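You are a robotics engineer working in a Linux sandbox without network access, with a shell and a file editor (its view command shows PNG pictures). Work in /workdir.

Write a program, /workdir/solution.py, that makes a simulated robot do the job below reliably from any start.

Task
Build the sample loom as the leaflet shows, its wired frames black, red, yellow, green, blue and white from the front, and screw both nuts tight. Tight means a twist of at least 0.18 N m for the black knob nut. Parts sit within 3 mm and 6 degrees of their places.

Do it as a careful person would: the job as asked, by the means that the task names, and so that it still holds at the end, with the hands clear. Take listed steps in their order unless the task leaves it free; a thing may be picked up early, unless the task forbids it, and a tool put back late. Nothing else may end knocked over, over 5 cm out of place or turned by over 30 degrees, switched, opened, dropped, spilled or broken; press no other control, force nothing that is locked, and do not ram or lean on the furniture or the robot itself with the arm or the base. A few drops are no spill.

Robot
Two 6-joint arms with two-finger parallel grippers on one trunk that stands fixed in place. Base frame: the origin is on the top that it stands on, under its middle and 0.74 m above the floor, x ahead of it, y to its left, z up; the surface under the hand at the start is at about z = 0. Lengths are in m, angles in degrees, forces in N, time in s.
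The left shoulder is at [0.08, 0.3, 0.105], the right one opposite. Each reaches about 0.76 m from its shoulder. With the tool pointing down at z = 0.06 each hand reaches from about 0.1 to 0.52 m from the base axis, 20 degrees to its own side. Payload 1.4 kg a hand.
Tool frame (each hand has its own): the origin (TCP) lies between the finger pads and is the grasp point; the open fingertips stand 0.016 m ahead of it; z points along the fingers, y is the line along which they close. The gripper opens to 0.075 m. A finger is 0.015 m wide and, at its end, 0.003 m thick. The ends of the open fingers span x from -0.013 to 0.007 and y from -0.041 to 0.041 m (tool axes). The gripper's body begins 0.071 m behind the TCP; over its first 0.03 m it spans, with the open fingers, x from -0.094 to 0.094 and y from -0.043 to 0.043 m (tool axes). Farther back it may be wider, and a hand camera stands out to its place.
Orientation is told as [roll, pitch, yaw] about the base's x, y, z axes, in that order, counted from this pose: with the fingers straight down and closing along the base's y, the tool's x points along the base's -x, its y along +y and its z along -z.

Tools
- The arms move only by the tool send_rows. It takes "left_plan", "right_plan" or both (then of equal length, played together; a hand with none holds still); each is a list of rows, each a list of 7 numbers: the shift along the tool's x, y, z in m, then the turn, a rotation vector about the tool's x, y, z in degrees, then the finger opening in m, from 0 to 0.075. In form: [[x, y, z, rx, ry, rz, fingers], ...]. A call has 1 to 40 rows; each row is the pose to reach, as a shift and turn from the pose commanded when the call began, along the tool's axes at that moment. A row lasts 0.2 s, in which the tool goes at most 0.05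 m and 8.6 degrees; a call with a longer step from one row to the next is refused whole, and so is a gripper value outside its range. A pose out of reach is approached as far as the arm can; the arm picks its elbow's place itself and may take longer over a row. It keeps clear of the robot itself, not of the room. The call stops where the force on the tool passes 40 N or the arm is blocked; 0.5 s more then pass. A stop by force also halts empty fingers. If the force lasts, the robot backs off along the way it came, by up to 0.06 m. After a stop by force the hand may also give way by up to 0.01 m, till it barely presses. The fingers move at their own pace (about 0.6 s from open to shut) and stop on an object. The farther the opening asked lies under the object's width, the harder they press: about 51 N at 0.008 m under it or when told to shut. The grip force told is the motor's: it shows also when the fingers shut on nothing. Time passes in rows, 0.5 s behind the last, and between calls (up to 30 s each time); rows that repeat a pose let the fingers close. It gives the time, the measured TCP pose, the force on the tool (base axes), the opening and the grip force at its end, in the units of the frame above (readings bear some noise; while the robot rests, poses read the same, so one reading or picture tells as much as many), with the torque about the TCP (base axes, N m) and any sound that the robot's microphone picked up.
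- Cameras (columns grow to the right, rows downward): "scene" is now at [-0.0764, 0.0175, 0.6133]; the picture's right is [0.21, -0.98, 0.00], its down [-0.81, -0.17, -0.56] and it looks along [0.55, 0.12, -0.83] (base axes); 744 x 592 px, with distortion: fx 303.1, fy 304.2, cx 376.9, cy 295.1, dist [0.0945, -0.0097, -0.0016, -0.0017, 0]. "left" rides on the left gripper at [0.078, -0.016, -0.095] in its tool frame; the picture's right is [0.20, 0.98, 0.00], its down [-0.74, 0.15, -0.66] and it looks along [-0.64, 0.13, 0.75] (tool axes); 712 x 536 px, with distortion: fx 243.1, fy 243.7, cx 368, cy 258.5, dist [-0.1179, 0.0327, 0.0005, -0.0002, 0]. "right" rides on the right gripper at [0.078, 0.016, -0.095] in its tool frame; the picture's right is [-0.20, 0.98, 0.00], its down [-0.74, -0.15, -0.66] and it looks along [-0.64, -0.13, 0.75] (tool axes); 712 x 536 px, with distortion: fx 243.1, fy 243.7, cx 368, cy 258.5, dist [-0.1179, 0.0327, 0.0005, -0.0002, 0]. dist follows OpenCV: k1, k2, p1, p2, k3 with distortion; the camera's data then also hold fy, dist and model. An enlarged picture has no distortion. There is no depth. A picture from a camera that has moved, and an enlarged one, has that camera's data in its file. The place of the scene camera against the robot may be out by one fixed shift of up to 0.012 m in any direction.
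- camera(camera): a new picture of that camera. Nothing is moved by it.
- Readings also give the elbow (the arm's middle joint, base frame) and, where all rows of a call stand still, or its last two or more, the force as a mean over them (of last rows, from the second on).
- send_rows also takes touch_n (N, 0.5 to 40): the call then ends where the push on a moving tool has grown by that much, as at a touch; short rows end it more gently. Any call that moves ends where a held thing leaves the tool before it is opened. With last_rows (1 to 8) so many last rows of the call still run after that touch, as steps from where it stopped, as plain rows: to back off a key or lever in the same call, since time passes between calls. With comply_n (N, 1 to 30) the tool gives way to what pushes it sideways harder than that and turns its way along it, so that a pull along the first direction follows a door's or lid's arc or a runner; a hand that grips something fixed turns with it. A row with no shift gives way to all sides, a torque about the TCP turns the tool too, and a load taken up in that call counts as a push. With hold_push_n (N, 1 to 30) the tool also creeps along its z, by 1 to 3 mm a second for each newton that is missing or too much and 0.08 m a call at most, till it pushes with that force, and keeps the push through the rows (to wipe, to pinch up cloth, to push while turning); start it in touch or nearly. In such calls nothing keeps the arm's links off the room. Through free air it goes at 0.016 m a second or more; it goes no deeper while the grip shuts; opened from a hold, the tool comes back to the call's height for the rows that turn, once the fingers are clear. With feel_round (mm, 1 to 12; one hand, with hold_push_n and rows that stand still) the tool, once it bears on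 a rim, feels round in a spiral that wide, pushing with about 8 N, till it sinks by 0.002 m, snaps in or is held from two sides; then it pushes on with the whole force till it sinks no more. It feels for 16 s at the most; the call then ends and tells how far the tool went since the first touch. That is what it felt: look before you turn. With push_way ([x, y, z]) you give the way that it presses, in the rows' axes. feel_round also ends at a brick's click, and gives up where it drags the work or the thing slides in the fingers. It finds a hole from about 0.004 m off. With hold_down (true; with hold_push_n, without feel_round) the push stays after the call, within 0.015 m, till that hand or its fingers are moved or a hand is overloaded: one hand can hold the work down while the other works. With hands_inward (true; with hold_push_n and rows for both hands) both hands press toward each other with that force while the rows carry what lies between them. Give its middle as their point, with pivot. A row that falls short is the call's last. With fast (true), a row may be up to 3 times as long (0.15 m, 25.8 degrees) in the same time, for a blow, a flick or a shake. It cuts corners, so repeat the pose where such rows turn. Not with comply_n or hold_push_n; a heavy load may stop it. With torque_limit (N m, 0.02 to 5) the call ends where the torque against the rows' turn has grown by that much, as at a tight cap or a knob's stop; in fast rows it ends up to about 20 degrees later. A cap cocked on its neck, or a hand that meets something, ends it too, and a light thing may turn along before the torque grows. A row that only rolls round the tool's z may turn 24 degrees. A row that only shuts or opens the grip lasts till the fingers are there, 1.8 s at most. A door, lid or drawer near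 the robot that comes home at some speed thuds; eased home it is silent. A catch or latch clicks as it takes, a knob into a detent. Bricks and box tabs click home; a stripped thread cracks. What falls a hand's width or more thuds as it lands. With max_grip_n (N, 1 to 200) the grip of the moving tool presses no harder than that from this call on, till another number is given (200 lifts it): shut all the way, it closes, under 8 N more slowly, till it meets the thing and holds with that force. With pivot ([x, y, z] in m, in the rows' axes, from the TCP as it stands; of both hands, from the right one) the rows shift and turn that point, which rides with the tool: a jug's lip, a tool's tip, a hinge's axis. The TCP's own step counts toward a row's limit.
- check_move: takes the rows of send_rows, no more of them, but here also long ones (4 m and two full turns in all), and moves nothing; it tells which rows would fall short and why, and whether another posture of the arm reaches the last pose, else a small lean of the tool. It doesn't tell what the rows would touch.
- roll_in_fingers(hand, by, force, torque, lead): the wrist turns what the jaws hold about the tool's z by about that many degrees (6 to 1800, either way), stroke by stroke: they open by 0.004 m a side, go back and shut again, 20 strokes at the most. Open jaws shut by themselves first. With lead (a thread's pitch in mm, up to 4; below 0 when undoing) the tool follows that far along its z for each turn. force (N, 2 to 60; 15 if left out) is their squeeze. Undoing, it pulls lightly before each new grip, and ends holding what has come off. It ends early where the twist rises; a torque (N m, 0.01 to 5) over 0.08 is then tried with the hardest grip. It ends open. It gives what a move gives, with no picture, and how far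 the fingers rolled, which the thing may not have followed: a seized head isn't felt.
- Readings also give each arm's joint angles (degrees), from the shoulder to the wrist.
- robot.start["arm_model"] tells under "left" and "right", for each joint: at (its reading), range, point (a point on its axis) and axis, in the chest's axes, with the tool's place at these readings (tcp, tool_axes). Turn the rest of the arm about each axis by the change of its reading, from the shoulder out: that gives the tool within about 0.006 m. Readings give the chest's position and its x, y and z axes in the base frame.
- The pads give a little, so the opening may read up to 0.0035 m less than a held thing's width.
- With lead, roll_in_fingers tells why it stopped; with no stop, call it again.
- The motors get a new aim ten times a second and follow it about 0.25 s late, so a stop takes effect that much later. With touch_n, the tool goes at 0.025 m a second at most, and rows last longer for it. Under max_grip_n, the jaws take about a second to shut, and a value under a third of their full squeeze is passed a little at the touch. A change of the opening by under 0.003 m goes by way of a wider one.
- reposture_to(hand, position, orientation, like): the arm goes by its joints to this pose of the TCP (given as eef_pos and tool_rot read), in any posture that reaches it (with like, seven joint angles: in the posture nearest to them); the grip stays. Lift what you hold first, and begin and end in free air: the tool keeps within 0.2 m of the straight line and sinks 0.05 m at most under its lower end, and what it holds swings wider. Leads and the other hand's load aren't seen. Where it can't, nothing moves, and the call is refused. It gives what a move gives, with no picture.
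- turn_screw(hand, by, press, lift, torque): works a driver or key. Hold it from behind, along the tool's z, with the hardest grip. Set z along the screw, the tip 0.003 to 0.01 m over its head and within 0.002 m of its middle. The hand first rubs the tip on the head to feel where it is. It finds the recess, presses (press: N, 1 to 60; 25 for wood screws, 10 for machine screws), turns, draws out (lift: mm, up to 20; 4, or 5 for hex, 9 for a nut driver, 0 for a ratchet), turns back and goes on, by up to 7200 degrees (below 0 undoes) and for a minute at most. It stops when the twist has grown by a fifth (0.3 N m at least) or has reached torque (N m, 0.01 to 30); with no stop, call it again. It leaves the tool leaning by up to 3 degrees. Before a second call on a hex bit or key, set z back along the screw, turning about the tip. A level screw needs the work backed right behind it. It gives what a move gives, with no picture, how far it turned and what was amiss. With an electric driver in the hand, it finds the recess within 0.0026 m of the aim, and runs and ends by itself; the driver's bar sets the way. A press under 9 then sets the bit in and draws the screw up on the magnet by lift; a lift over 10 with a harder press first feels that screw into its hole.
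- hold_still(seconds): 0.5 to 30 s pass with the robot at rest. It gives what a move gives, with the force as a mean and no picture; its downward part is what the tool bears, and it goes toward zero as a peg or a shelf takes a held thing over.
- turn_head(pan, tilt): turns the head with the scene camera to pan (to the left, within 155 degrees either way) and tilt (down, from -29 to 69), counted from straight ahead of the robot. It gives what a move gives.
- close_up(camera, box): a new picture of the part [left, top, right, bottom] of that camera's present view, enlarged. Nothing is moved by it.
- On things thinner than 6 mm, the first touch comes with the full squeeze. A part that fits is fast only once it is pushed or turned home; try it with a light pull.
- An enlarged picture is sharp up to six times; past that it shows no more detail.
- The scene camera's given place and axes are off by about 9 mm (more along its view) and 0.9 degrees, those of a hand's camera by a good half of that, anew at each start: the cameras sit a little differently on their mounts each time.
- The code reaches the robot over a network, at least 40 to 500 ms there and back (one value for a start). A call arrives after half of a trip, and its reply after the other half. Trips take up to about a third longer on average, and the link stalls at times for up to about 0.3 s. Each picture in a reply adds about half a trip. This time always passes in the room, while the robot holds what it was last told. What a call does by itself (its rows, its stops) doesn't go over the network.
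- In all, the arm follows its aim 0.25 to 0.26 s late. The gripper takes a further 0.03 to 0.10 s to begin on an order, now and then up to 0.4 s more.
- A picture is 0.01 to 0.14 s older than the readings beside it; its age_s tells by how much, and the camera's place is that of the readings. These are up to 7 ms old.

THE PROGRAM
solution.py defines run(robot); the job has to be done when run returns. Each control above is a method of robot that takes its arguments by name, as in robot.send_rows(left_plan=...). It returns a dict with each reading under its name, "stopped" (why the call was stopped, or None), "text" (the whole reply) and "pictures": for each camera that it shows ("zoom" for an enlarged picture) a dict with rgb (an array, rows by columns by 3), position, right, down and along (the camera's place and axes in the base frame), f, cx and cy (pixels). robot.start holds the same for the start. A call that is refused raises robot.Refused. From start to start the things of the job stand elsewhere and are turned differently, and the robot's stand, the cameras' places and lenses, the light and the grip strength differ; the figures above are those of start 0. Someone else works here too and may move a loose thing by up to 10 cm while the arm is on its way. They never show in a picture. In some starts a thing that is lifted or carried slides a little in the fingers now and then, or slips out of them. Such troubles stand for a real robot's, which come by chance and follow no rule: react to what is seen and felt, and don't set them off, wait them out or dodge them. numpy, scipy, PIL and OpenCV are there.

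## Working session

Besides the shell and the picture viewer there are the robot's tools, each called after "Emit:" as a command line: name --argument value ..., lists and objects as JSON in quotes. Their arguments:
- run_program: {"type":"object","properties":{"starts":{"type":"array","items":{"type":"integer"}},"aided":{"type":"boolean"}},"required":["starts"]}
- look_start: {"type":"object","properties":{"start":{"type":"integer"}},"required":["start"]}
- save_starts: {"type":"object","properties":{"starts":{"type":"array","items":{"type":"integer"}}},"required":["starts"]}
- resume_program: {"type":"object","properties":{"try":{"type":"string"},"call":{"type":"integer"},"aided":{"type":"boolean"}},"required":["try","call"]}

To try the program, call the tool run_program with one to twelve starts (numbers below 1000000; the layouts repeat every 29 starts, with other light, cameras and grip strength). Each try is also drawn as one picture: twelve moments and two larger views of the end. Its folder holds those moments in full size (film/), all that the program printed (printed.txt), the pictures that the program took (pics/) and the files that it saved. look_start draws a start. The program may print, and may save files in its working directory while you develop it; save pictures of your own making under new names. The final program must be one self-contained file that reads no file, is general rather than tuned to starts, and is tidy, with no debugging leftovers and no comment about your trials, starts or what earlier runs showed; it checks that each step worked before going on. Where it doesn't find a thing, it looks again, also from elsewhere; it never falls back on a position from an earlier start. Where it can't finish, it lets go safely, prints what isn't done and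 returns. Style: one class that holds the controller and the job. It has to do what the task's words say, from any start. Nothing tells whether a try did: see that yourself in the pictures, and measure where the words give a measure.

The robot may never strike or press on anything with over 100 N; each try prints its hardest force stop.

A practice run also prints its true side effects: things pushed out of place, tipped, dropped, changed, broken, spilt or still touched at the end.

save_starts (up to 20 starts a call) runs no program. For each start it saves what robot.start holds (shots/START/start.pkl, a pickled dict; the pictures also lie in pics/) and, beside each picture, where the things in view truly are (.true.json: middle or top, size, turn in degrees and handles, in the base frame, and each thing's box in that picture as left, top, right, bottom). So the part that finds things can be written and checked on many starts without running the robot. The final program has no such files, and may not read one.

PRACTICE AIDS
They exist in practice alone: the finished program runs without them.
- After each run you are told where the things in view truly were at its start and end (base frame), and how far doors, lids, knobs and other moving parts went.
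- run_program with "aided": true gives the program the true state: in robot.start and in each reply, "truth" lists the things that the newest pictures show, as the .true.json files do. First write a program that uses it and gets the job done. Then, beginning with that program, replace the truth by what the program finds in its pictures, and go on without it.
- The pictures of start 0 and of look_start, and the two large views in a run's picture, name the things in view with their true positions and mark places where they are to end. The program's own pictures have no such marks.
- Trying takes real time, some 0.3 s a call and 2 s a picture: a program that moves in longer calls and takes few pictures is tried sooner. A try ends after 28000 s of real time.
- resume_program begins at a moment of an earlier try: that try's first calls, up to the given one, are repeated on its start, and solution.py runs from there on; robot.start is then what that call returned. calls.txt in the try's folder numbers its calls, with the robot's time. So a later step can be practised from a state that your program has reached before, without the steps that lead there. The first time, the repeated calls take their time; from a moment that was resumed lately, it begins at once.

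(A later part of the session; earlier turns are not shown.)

View /workdir/dev/a.png

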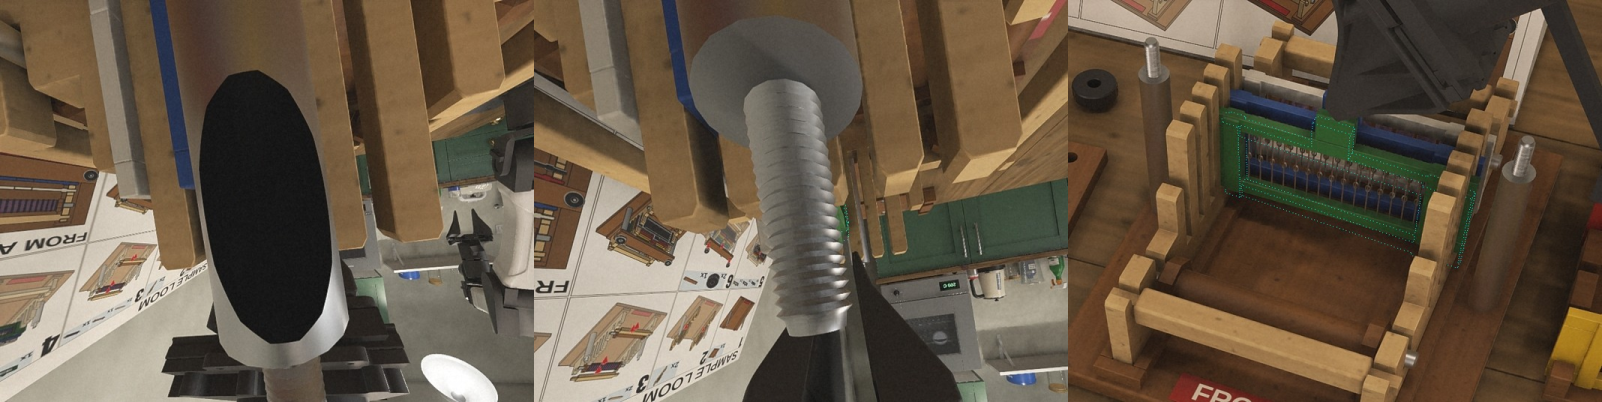

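```bash
cd /workdir; wc -l src/*.py dev/*.py dev/*.sh | tail -60; cat src/a_geometry.py src/b_solids.py src/c_kit.py
```

```text
   193 src/a_geometry.py
   123 src/b_solids.py
   168 src/c_kit.py
   256 src/d_vision.py
    93 src/e_search.py
    53 src/f1_grips.py
    70 src/f2_paths.py
   314 src/g_robot.py
   123 src/h_look.py
    63 src/i_plan.py
   309 src/j_job.py
    63 dev/ba.py
     3 dev/build.py
    29 dev/c1.py
    20 dev/c2.py
    12 dev/c3.py
    92 dev/dl.py
    38 dev/dv.py
   103 dev/dw.py
    11 dev/f1.py
    30 dev/f2.py
    30 dev/f3.py
    12 dev/f4.py
    21 dev/f5.py
    14 dev/g1.py
    14 dev/g2.py
    22 dev/g3.py
    20 dev/go.py
    13 dev/h1.py
    10 dev/h2.py
    18 dev/j1.py
    34 dev/j2.py
    24 dev/j3.py
    11 dev/j4.py
    23 dev/k0.py
  1765 dev/lib.py
    36 dev/m1.py
    20 dev/m2.py
    10 dev/m3.py
    18 dev/m4.py
     8 dev/mont.py
    17 dev/n1.py
    60 dev/p1.py
    41 dev/p2.py
    16 dev/p3.py
    57 dev/pm.py
    17 dev/r1.py
    16 dev/r2.py
    13 dev/reach.py
    36 dev/s1.py
    13 dev/s2.py
    17 dev/sc.py
     9 dev/summ.py
    17 dev/t1.py
    40 dev/vt.py
     3 dev/lg.sh
     2 dev/sb.sh
  4663 total
"""Builds the sample loom with two soft arms, by looking at every step.

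The parts are known as solids. Their edges are fitted to the cameras' pictures, which tells where
they are and where each hand truly is; the hands then close the gap that is seen.
Lengths are in metres and angles in degrees, but the drawings of the parts are in millimetres.
"""
import itertools
from types import SimpleNamespace

import cv2
import numpy as np
from scipy.optimize import linear_sum_assignment
from scipy.spatial import cKDTree
from scipy.spatial.transform import Rotation

MM = 0.001
DEG = np.pi / 180


# ---------------------------------------------------------------- poses

def rot(axis, angle):
    """Rotation about 'x', 'y' or 'z'; angle may be an array."""
    angle = np.asarray(angle, float) * DEG
    k = 'xyz'.index(axis)
    i, j = (k + 1) % 3, (k + 2) % 3
    R = np.zeros(angle.shape + (3, 3))
    R[..., k, k] = 1
    R[..., i, i] = R[..., j, j] = np.cos(angle)
    R[..., j, i] = np.sin(angle)
    R[..., i, j] = -np.sin(angle)
    return R


def pose(place=(0, 0, 0), R=np.eye(3)):
    place, R = np.asarray(place, float), np.asarray(R, float)
    T = np.zeros(np.broadcast_shapes(place.shape[:-1], R.shape[:-2]) + (4, 4))
    T[..., :3, :3], T[..., :3, 3], T[..., 3, 3] = R, place, 1
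    return T


def inverse(T):
    R = np.swapaxes(T[..., :3, :3], -1, -2)
    return pose(-(R @ T[..., :3, 3:])[..., 0], R)


def carry(T, points):
    """Points of a body in the frame that the body's pose T is told in."""
    return points @ np.swapaxes(T[..., :3, :3], -1, -2) + T[..., None, :3, 3]


def nudge(step):
    """The pose for a shift and a rotation vector (radians)."""
    step = np.asarray(step, float)
    return pose(step[..., :3], Rotation.from_rotvec(step[..., 3:]).as_matrix())


def gap(A, B):
    """The shift and rotation vector (radians), in A's axes, that lead from A to B."""
    D = inverse(A) @ B
    return np.concatenate([D[..., :3, 3], Rotation.from_matrix(D[..., :3, :3]).as_rotvec()], -1)


def adjoint(T):
    """Turns a small shift and turn, told in the axes of a frame at T, into the axes that T is told in."""
    R = T[:3, :3]
    return np.block([[R, np.cross(T[:3, 3], R.T).T], [np.zeros((3, 3)), R]])


def between(A, B, shares):
    return A @ nudge(np.outer(shares, gap(A, B)))


def raised(T, height):
    return pose((0, 0, height)) @ T


def heading(T):
    return np.arctan2(T[1, 0], T[0, 0]) / DEG


def unit(v):
    return v / np.maximum(np.linalg.norm(v, axis=-1, keepdims=True), 1e-12)


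def facing(place, target):
    """A pose at a place whose z axis points at the target."""
    z = unit(target - place)
    x = unit(np.cross([0.01, 0.02, 1], z))
    return pose(place, np.stack([x, np.cross(z, x), z], -1))


def sizes(shift, turn):
    """Six figures for a pose, from millimetres and degrees given for each axis or for all three."""
    return np.r_[np.ones(3) * shift * MM, np.ones(3) * turn * DEG]


def spread(shift, turn):
    return np.diag(sizes(shift, turn) ** 2)


def offset(x=0.0, y=0.0, z=0.0, roll=0.0, pitch=0.0, yaw=0.0):
    """A pose from millimetres and degrees."""
    return pose(np.array([x, y, z]) * MM, rot('z', yaw) @ rot('y', pitch) @ rot('x', roll))


# ---------------------------------------------------------------- the arm

SIDE = {'left': 1, 'right': -1}
DOWN = np.diag([-1.0, 1.0, -1.0])
FOOT = {hand: np.array([0.06, 0.3 * side, 0]) for hand, side in SIDE.items()}
SHOULDER = np.array([0.02, 0, 0.105])
UPPER_ARM = np.array([0, 0, 0.264])
FOREARM = np.array([0.245, 0, 0.06])
WRIST = np.array([0, 0, -0.074])
TOOL = np.array([0.044, 0, 0.1663])
OPEN = 0.075
FOREARM_BALLS = np.array([(0, 0, z, 0.045) for z in (0, 0.06, 0.12, 0.18, 0.25)])
HAND_MIDDLE = np.array([[-0.035, 0, -0.1]])
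BEND = np.arctan2(FOREARM[2], FOREARM[0]) / DEG
JOINT_LOW = np.array([-148, -88, BEND + 12, -88, -88, -118])
JOINT_HIGH = np.array([148, 118, 175, 88, 88, 118])
JOINT_PLAY = np.array([0.2, 0.7, 0.55, 0.55, 0.4, 0.4])
STOP_SCATTER = np.array([0.06, 0.12, 0.12, 0.1, 0.08, 0.08])


def read_pose(reply, hand):
    turn = Rotation.from_euler('xyz', reply[hand + '_tool_rot'], degrees=True)
    return pose(reply[hand + '_eef_pos'], turn.as_matrix() @ DOWN)


def tool_pose(place, yaw=0.0, tilt=0.0):
    """The tool over a place; a positive tilt swings the fingers away from the hand's camera."""
    return pose(place, rot('z', yaw) @ rot('y', -np.asarray(tilt, float)) @ DOWN)


def arm_chain(hand, q):
    """Points on the six joint axes, those axes and the tool's pose at the joint angles q."""
    q = np.moveaxis(np.asarray(q, float), -1, 0)
    swing = rot('z', q[0])
    upper = swing @ rot('y', q[1])
    fore = swing @ rot('y', q[1] + q[2] - 90)
    wrist = swing @ rot('y', q[1] + q[2] + q[3] - 180)
    hand_axes = wrist @ rot('x', q[4])
    R = hand_axes @ rot('z', q[5]) @ DOWN
    shoulder = FOOT[hand] + swing @ SHOULDER
    elbow = shoulder + upper @ UPPER_ARM
    knuckle = elbow + fore @ FOREARM
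    centre = knuckle + wrist @ WRIST
    points = np.stack([FOOT[hand] + 0 * centre, shoulder, elbow, knuckle, centre, centre], -2)
    axes = np.stack([swing[..., 2], *[swing[..., 1]] * 3, wrist[..., 0], hand_axes[..., 2]], -2)
    return points, axes, pose(centre + R @ TOOL, R)


def forward(hand, q):
    return arm_chain(hand, q)[2]


def jacobian(hand, q):
    """The tool's shift and turn, in its own axes, for each radian of each joint."""
    points, axes, T = arm_chain(hand, q)
    return np.hstack([np.cross(axes, T[:3, 3] - points) @ T[:3, :3], axes @ T[:3, :3]]).T


def joint_angles(hand, T):
    """Joint angles, elbow up, for tool poses; the arm is stretched toward those out of reach."""
    centre = T[..., :3, 3] - T[..., :3, :3] @ TOOL - FOOT[hand]
    swing = np.arctan2(centre[..., 1], centre[..., 0]) / DEG
    R = rot('z', -swing) @ T[..., :3, :3] @ DOWN
    pitch = np.arctan2(R[..., 0, 2], R[..., 2, 2])
    lean = -np.arcsin(np.clip(R[..., 1, 2], -1, 1))
    roll = np.arctan2(R[..., 1, 0], R[..., 1, 1])
    out = np.hypot(centre[..., 0], centre[..., 1]) - WRIST[2] * np.sin(pitch) - SHOULDER[0]
    up = centre[..., 2] - WRIST[2] * np.cos(pitch) - SHOULDER[2]
    a, b = np.linalg.norm(UPPER_ARM), np.linalg.norm(FOREARM)
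    elbow = np.arccos(np.clip((out ** 2 + up ** 2 - a * a - b * b) / (2 * a * b), -1, 1))
    q2 = (np.arctan2(out, up) - np.arctan2(b * np.sin(elbow), a + b * np.cos(elbow))) / DEG
    q3 = elbow / DEG + BEND
    return np.stack([swing, q2, q3, pitch / DEG + 180 - q2 - q3, lean / DEG, roll / DEG], -1)


def weight_on_joints(hand, q):
    """About how hard the arm's own weight twists each joint, in kilogram metres."""
    points, axes, T = arm_chain(hand, q)
    masses = [(3, 1.0, points[..., 2, :]), (4, 0.9, points[..., 3, :]), (6, 1.0, carry(T, HAND_MIDDLE)[..., 0, :])]
    return sum(mass * (np.arange(6) < joints) * np.cross(place[..., None, :] - points, axes)[..., 2]
               for joints, mass, place in masses)


def leeway(q):
    """Degrees left to the nearest end of a joint's range; below zero the pose is out of reach."""
    return np.minimum(q - JOINT_LOW, JOINT_HIGH - q).min(-1)


# ---------------------------------------------------------------- solids

COLOURS = {
    'table': (140, 100, 55), 'cherry': (145, 90, 48), 'pine': (235, 178, 98), 'steel': (200, 175, 135),
    'post': (160, 118, 78), 'label': (200, 70, 52), 'hole': (45, 33, 22), 'knob': (68, 60, 47),
    'finger': (85, 74, 58), 'purple': (140, 100, 105), 'white': (235, 205, 158), 'blue': (72, 88, 115),
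    'green': (82, 120, 60), 'yellow': (250, 180, 42), 'red': (178, 62, 48), 'black': (68, 60, 47),
    'paper': (255, 240, 200), 'any': (141, 101, 56)}
MATERIALS = list(COLOURS)
CONVEX, CONCAVE, ROUND = range(3)


def prism(outline, axis, low, high, material, bevel=0.0, radius=0.0):
    """A convex outline drawn out along an axis; with a radius it stands for a cylinder."""
    k = 'xyz'.index(axis)
    ends = [np.insert(np.asarray(outline, float), k, end, axis=1) * MM for end in (low, high)]
    return loft(*ends, material, bevel, radius)


def loft(first, second, material, bevel=0.0, radius=0.0):
    """The convex solid between two outlines: its planes, and its edges with the faces they join."""
    middle = (first.mean(0) + second.mean(0)) / 2
    ahead = np.roll(first, -1, 0)
    normals = [np.cross(ahead - first, second - first)]
    normals += [np.cross(end[1] - end[0], end[2] - end[0])[None] for end in (first, second)]
    anchors = np.vstack([first, first[:1], second[:1]])
    normals = unit(np.vstack(normals))
    normals *= np.sign(((anchors - middle) * normals).sum(1))[:, None]
    edges = []
    for i in range(len(first)):
        edges.append((first[i - 1], first[i], normals[:-2][i - 1], normals[-2], bevel * MM, CONVEX))
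        edges.append((second[i - 1], second[i], normals[:-2][i - 1], normals[-1], bevel * MM, CONVEX))
        if not radius:
            edges.append((first[i], second[i], normals[:-2][i - 1], normals[i], bevel * MM, CONVEX))
    if radius:
        a, b = first.mean(0), second.mean(0)
        edges += [(*ends, normals[0], normals[0], radius * MM, ROUND) for ends in ((a, b), (b, a))]
    return SimpleNamespace(normals=normals, offsets=(normals * anchors).sum(1), edges=edges,
                           corners=np.vstack([first, second]), material=MATERIALS.index(material))


def box(x, y, z, material, bevel=0.0):
    """Each extent is a pair of ends, or one number for a half width about zero."""
    x, y, z = [(-e, e) if np.isscalar(e) else e for e in (x, y, z)]
    return prism([(x[0], y[0]), (x[1], y[0]), (x[1], y[1]), (x[0], y[1])], 'z', *z, material, bevel)


def polygon(centre, radius, sides):
    turn = (np.arange(sides) + 0.5) * 2 * np.pi / sides
    return np.add(centre, np.c_[np.cos(turn), np.sin(turn)] * radius / np.cos(np.pi / sides))


def cylinder(centre, radius, axis, low, high, material, bevel=0.0, sides=16):
    return prism(polygon(centre, radius, sides), axis, low, high, material, bevel, radius)


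def depth_outside(shape, points):
    """How far points lie outside a shape, or a little less; below zero they are inside."""
    beyond = points.astype('f4') @ shape.normals.T - shape.offsets
    return np.maximum.reduceat(beyond, shape.starts, axis=-1).min(-1)


def make_shape(solids, spacing=2.0):
    """Joins solids into one shape, with sample points along the edges that remain on its outside."""
    counts = [len(s.offsets) for s in solids]
    corners = np.vstack([s.corners for s in solids])
    shape = SimpleNamespace(
        normals=np.vstack([s.normals for s in solids]).astype('f4'),
        offsets=np.concatenate([s.offsets for s in solids]).astype('f4'),
        starts=np.cumsum([0] + counts[:-1]), owner=np.repeat(np.arange(len(solids)), counts),
        materials=np.array([s.material for s in solids]), corners=corners,
        low=corners.min(0), high=corners.max(0))
    a, b, n1, n2, radius, kind = map(np.array, zip(*[e for s in solids for e in s.edges]))
    length = np.linalg.norm(b - a, axis=1)
    number = np.maximum(1, np.round(length / (spacing * MM))).astype(int)
    edge = np.repeat(np.arange(len(a)), number)
    share = np.concatenate([(np.arange(n) + 0.5) / n for n in number])
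    points = a[edge] + (b - a)[edge] * share[:, None]
    n1, n2, radius, kind = n1[edge], n2[edge], radius[edge], kind[edge]
    skew = (n1 * n2).sum(1, keepdims=True)
    off1, off2 = unit(n1 - skew * n2), unit(n2 - skew * n1)
    covered1, covered2, buried = [depth_outside(shape, points + 0.04 * MM * way) < 0
                                  for way in (n1 - off2, n2 - off1, unit(n1 + n2))]
    concave = (covered1 != covered2) & buried
    keep = (kind == ROUND) | concave | ~(covered1 | covered2 | buried)
    concave &= kind != ROUND
    n1, n2 = [np.where((concave & covered)[:, None], -n, n) for covered, n in ((covered1, n1), (covered2, n2))]
    radius, kind = np.where(concave, 0, radius), np.where(concave, CONCAVE, kind)
    inset = np.where(kind == CONVEX, radius, 0)[:, None] * (n1 + n2) / np.maximum(1 + skew, 0.2)
    shape.edges = SimpleNamespace(
        points=(points - inset)[keep], along=unit(b - a)[edge][keep], n1=n1[keep], n2=n2[keep],
        radius=radius[keep], kind=kind[keep], number=edge[keep], share=share[keep],
        length=(length / number)[edge][keep], slack=(np.where(kind == ROUND, 0.04, 0.6) * radius + 0.15 * MM)[keep])
    return shape


def cast(origin, rays, bodies):
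    """Where rays first meet the bodies (shape, pose) or the table: distance, material, normal, body."""
    distance = np.where(rays[:, 2] < 0, -origin[2] / np.minimum(rays[:, 2], -1e-6), 9.0)
    material, met = np.zeros(len(rays), int), np.full(len(rays), -1)
    normal = np.tile([0.0, 0.0, 1.0], (len(rays), 1))
    for index, (shape, T) in enumerate(bodies):
        start, ways = (origin - T[:3, 3]) @ T[:3, :3], rays @ T[:3, :3] + 1e-12
        slabs = (np.stack([shape.low, shape.high]) - start)[:, None] / ways
        near, far = slabs.min(0).max(1), slabs.max(0).min(1)
        which = np.flatnonzero((near <= far) & (far > 0) & (near < distance))
        if not len(which):
            continue
        slope = ways[which].astype('f4') @ shape.normals.T + np.float32(1e-12)
        reach = (shape.offsets - shape.normals @ start.astype('f4')) / slope
        entries = np.where(slope < 0, reach, -9)
        enter = np.maximum.reduceat(entries, shape.starts, axis=1)
        leave = np.minimum.reduceat(np.where(slope < 0, 9, reach), shape.starts, axis=1)
        enter[(enter > leave) | (enter < 0)] = 99
        solid, first = enter.argmin(1), enter.min(1)
        hit = first < distance[which]
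        which, solid = which[hit], solid[hit]
        plane = np.where(shape.owner == solid[:, None], entries[hit], -99).argmax(1)
        distance[which], material[which], met[which] = first[hit], shape.materials[solid], index
        normal[which] = shape.normals[plane] @ T[:3, :3].T
    return distance, material, normal, met



# ---------------------------------------------------------------- the kit and the hands, in millimetres

FRAMES = ('black', 'red', 'yellow', 'green', 'blue', 'white')
SLOTS = (-42, -24, -8, 8, 24, 42)
RACK_SLOTS = np.arange(6) * 35 - 87.5
STAND_SLOTS = (-26, 26)
GROOVE, STUD = 71, 101
BOTH = (1, -1)


def draw_base():
    solids = [box(137, 115, (0, 16), 'cherry', 2), box((-132.5, -112), 40, (16, 16.1), 'label')]
    for side in BOTH:
        y, post = side * GROOVE, (0, side * STUD)
        solids += [box(124.5, (y + s * 6.5, y + s * 14.3), (16, 26), 'cherry') for s in BOTH]
        solids += [box((s * 124.5, s * 132.7), (y - 14.3, y + 14.3), (16, 26), 'cherry') for s in BOTH]
        solids += [cylinder(post, 8.5, 'z', 16, 131.2, 'post'), cylinder(post, 8.5, 'z', 131.2, 131.3, 'steel'),
                   cylinder(post, 3.8, 'z', 131.3, 155, 'steel', 0.4, 12)]
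    return solids


def draw_side():
    def column(a, b, top, chamfer=(0, 0)):
        right = [(b, top - 1.7), (b - 1.7, top)] if chamfer[1] else [(b, top)]
        left = [(a + 1.7, top), (a, top - 1.7)] if chamfer[0] else [(a, top)]
        return np.array([(a, 0), (b, 0), *right, *left])

    tooth = (1, 1)
    half = [column(4.65, 11.35, 30), column(11.35, 20.65, 115, tooth), column(20.65, 27.35, 30),
            column(27.35, 38.65, 115, tooth), column(38.65, 45.35, 30), column(45.35, 56, 82, tooth),
            column(56, 74.7, 52, (0, 1)), column(74.7, 85.3, 30), column(85.3, 106.7, 64, tooth),
            column(106.7, 115.3, 48), column(115.3, 124, 64, tooth)]
    outlines = [column(-4.65, 4.65, 115, tooth)] + [outline * [s, 1] for outline in half for s in BOTH]
    return [prism(outline, 'y', -6, 6, 'pine', 0.2) for outline in outlines]


def draw_frame(colour):
    solids = [box(3, 54, (0, 10), colour, 0.6), box(3, 54, (52, 62), colour, 0.6), box(3, 11, (62, 82), colour, 0.6)]
    for s in BOTH:
        solids += [box(5, (s * 54, s * 64), (0, 62), colour, 0.8), box(3, (s * 64, s * 81), (0, 62), colour, 0.6)]
    return solids


def draw_beam(material, radius):
    solids = [cylinder((0, 0), radius, 'y', -54, 54, material)]
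    for s in BOTH:
        solids += [prism(polygon((0, 0), 16, 8), 'y', s * 54, s * 62.3, 'cherry'),
                   cylinder((0, 0), 4.5, 'y', s * 62.3, s * 82.6, 'steel', sides=12)]
    return solids


def draw_rack():
    ends = np.c_[np.r_[-103.4, RACK_SLOTS + 3.5], np.r_[RACK_SLOTS - 3.5, 103.4]]
    return [box(103.4, 79, (0, 6), 'cherry', 0.8)] + [
        box(x, (s * 67, s * 79), (6, 26), 'cherry', 0.8) for x in ends for s in BOTH]


def draw_full_rack():
    solids = draw_rack()
    for x in RACK_SLOTS:
        solids += [box((x - 3, x + 3), y, z, 'any', 0.6) for y, z in (
            (54, (6, 16)), (54, (58, 68)), (11, (68, 88)), ((-81, -54), (6, 68)), ((54, 81), (6, 68)))]
    return solids


def draw_stand():
    return [box(89.5, 44, (0, 6), 'cherry', 0.8)] + [
        box((s * 70, s * 89.5), y, (6, 26), 'cherry', 0.8) for y in ((-44, -33), (-19, 19), (33, 44)) for s in BOTH]


def make_kind(solids, hull, rest=0.0):
    """A shape with the boxes that enclose it and the height of its origin when it rests on the table."""
    shape = make_shape(solids)
    ends = np.array([[(-e, e) if np.isscalar(e) else sorted(e) for e in extents] for extents in hull]) * MM
    shape.middles, shape.halves, shape.rest = ends.mean(2), np.diff(ends)[..., 0] / 2, rest * MM
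    grids = [np.array(list(itertools.product(*[np.linspace(a, b, int((b - a) / 0.012) + 2) for a, b in extents])))
             for extents in ends]
    shape.balls = np.pad(np.vstack(grids), ((0, 0), (0, 1)))
    return shape


def make_kit():
    frame_hull = [(3, 81, (0, 62)), (3, 11, (62, 82))] + [(5, (s * 54, s * 64), (0, 62)) for s in BOTH]
    beam_ends = [(17, (s * 54, s * 62.3), 16) for s in BOTH] + [(5, 83, 5)]
    kit = {colour: make_kind(draw_frame(colour), frame_hull) for colour in FRAMES}
    kit['base'] = make_kind(draw_base(), [(137, 115, (0, 16))] + [extents for s in BOTH for extents in (
        (133, (s * 56, s * 86), (16, 26)), (8.5, (s * 92.5, s * 109.5), (16, 131)), (4, (s * 97, s * 105), (131, 155)))])
    kit['side'] = make_kind(draw_side(), [(124, 6, (0, 52)), (56, 6, (52, 82)), (38.7, 6, (82, 115))] + [
        ((s * 85, s * 124), 6, (52, 64)) for s in BOTH], 3)
    kit['bar'] = make_kind([box(8, 64, 8, 'pine', 1.4)] + [box(4, (s * 64, s * 81), 4, 'pine', 0.3) for s in BOTH],
                           [(8, 64, 8), (4, 81, 4)], 8)
    kit['cloth'] = make_kind(draw_beam('cherry', 11.3), [(11, 54, 11)] + beam_ends, 16)
    kit['warp'] = make_kind(draw_beam('purple', 14), [(14, 54, 14)] + beam_ends, 16)
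    kit['rail'] = make_kind([box(20, 115, 6, 'cherry')] + [
        cylinder((0, s * STUD), 4.75, 'z', 6, 6.1, 'hole', sides=20) for s in BOTH], [(20, 115, 6)], 6)
    kit['nut'] = make_kind([cylinder((0, 0), radius, 'z', low, high, material, 0, 32) for radius, low, high, material in (
        (9.2, -8, -3, 'knob'), (14, -3, 7.9, 'knob'), (14.5, -2.5, 7.4, 'knob'), (4.6, 7.9, 8, 'hole'))],
        [(14, 7, 8), (7, 14, 8), (11, 11, 8)], 8)
    kit['rack'] = make_kind(draw_rack(), [(104, 79, (0, 6))] + [(104, (s * 67, s * 79), (6, 26)) for s in BOTH])
    kit['full rack'] = make_kind(draw_full_rack(), [(104, 81, (0, 68))])
    kit['stand'] = make_kind(draw_stand(), [(90, 44, (0, 6))] + [((s * 70, s * 90), 44, (6, 26)) for s in BOTH])
    kit['leaflet'] = make_kind([prism([(0, 3), (1, 3), (149.5, 260), (148.5, 260)], 'y', -210, 210, 'paper')],
                               [((x, 150), 212, (0, (x + 15) * 1.75)) for x in range(0, 150, 15)])
    pole = [np.insert(polygon((x, 0), 22, 8), 2, z, axis=1) * MM for x, z in ((0, 10), (-100, 450))]
    kit['mast'] = make_kind([cylinder((0, 0), 52, 'z', 0, 10, 'finger'), loft(*pole, 'finger')],
                            [(48, 48, (0, 12)), (34, 34, (12, 70)), ((-70, 16), 28, (70, 200)), ((-140, -12), 28, (200, 600))])
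    kit['foot'] = make_kind([box(36, 100, (0, 8), 'finger'), cylinder((0, 0), 38, 'z', 8, 140, 'finger')],
                            [(38, 100, (0, 10)), (48, 48, (10, 160))])
    kit['limb'] = make_kind([cylinder((0, 0), 38, 'z', -30, 215, 'paper', sides=8), box(50, 58, (215, 335), 'finger')],
                            [(42, 42, (-30, 215)), (55, 60, (215, 335))])
    kit['palm'] = make_kind([box((-94, 15), 50, (-101, -66), 'finger'), cylinder((-44, 0), 34, 'z', -260, -101, 'finger')],
                            [((-94, 100), 55, (-260, 16))])
    for hand, side in itertools.product(SIDE, BOTH):
        kit[hand, side] = make_shape(draw_finger(side, side == SIDE[hand]))
    return kit


FINGER_LEVELS = (16, 2.5, -14.4, -46, -59)


def finger_section(z, wide):
    """A finger's far edge, near edge and thickness at a level of the tool's z; one of each pair is the wider."""
    far = np.interp(-z, (-16, -2.5, 100), (-3.9, -16.5, -89.3) if wide else (-3.9, -15.2, -70.5))
    return far, 6.1 + (0.08 if wide else 0.11) * (16 - z), np.interp(-z, (-16, 14.4, 46, 59), (3.4, 6.5, 16.1, 19.8))


def draw_finger(side, wide):
    rings = []
    for z in FINGER_LEVELS:
        far, near, thick = finger_section(z, wide)
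        rings.append(np.array([(far, 0, z), (near, 0, z), (near, side * thick, z), (far, side * thick, z)]) * MM)
    return [loft(a, b, 'finger', 0.3) for a, b in zip(rings, rings[1:])]


def hand_balls(mount, opening):
    """Balls (centre, radius) that fill the fingers, and others that fill the gripper's body and its camera."""
    half, fingers = opening / MM / 2, []
    for z in (14.5, 9, 3, -5, -14, -24, -35, -47, -58):
        far, near, thick = finger_section(z, True)
        for x in np.linspace(far + thick / 4, near - thick / 4, int((near - far) / (thick + 2)) + 2):
            fingers += [(x, s * (half + thick / 2), z, thick / 2) for s in BOTH]
    breadth = max(43, half + 20) - 11
    housing = [(x, y, -78, 12) for x in np.linspace(-83, 2, 7) for y in np.linspace(-breadth, breadth, 6)]
    housing += [(-44, 0, -112, 42), (-44, 0, -145, 38), (-44, 0, -180, 48), (-85, 0, -105, 20)]
    camera = mount[:3, 3] / MM - 12 * mount[:3, 2]
    housing += [(*camera, 20)] + [(*place, 9) for place in np.linspace(camera, (-15, 0, -135), 7)]
    return np.array(fingers) * MM, np.array(housing) * MM


def clearance(tools, balls, obstacles, table=True):
    """The least gap between the balls, carried by each tool pose, and the obstacles (shape, pose)."""
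    points, radii = carry(tools, balls[:, :3]).astype('f4'), balls[:, 3].astype('f4')
    least = (points[..., 2] - radii).min(-1) if table else np.full(len(tools), 1.0, 'f4')
    low, high = points.min(1) - 0.06, points.max(1) + 0.06
    for shape, T in obstacles:
        middles, extents = carry(T, shape.middles), shape.halves @ np.abs(T[:3, :3].T)
        near = ((low[:, None] < middles + extents) & (high[:, None] > middles - extents)).all(-1)
        which = np.flatnonzero(near.any(1))
        if not len(which):
            continue
        local = T[:3, :3].T.astype('f4') @ np.swapaxes(points[which] - T[:3, 3].astype('f4'), 1, 2)
        for middle, half in zip(shape.middles[near.any(0)].astype('f4'), shape.halves[near.any(0)].astype('f4')):
            beyond = np.abs(local - middle[:, None]) - half[:, None]
            distance = np.sqrt((np.maximum(beyond, 0) ** 2).sum(1)) + np.minimum(beyond.max(1), 0)
            least[which] = np.minimum(least[which], (distance - radii).min(1))
    return least
```

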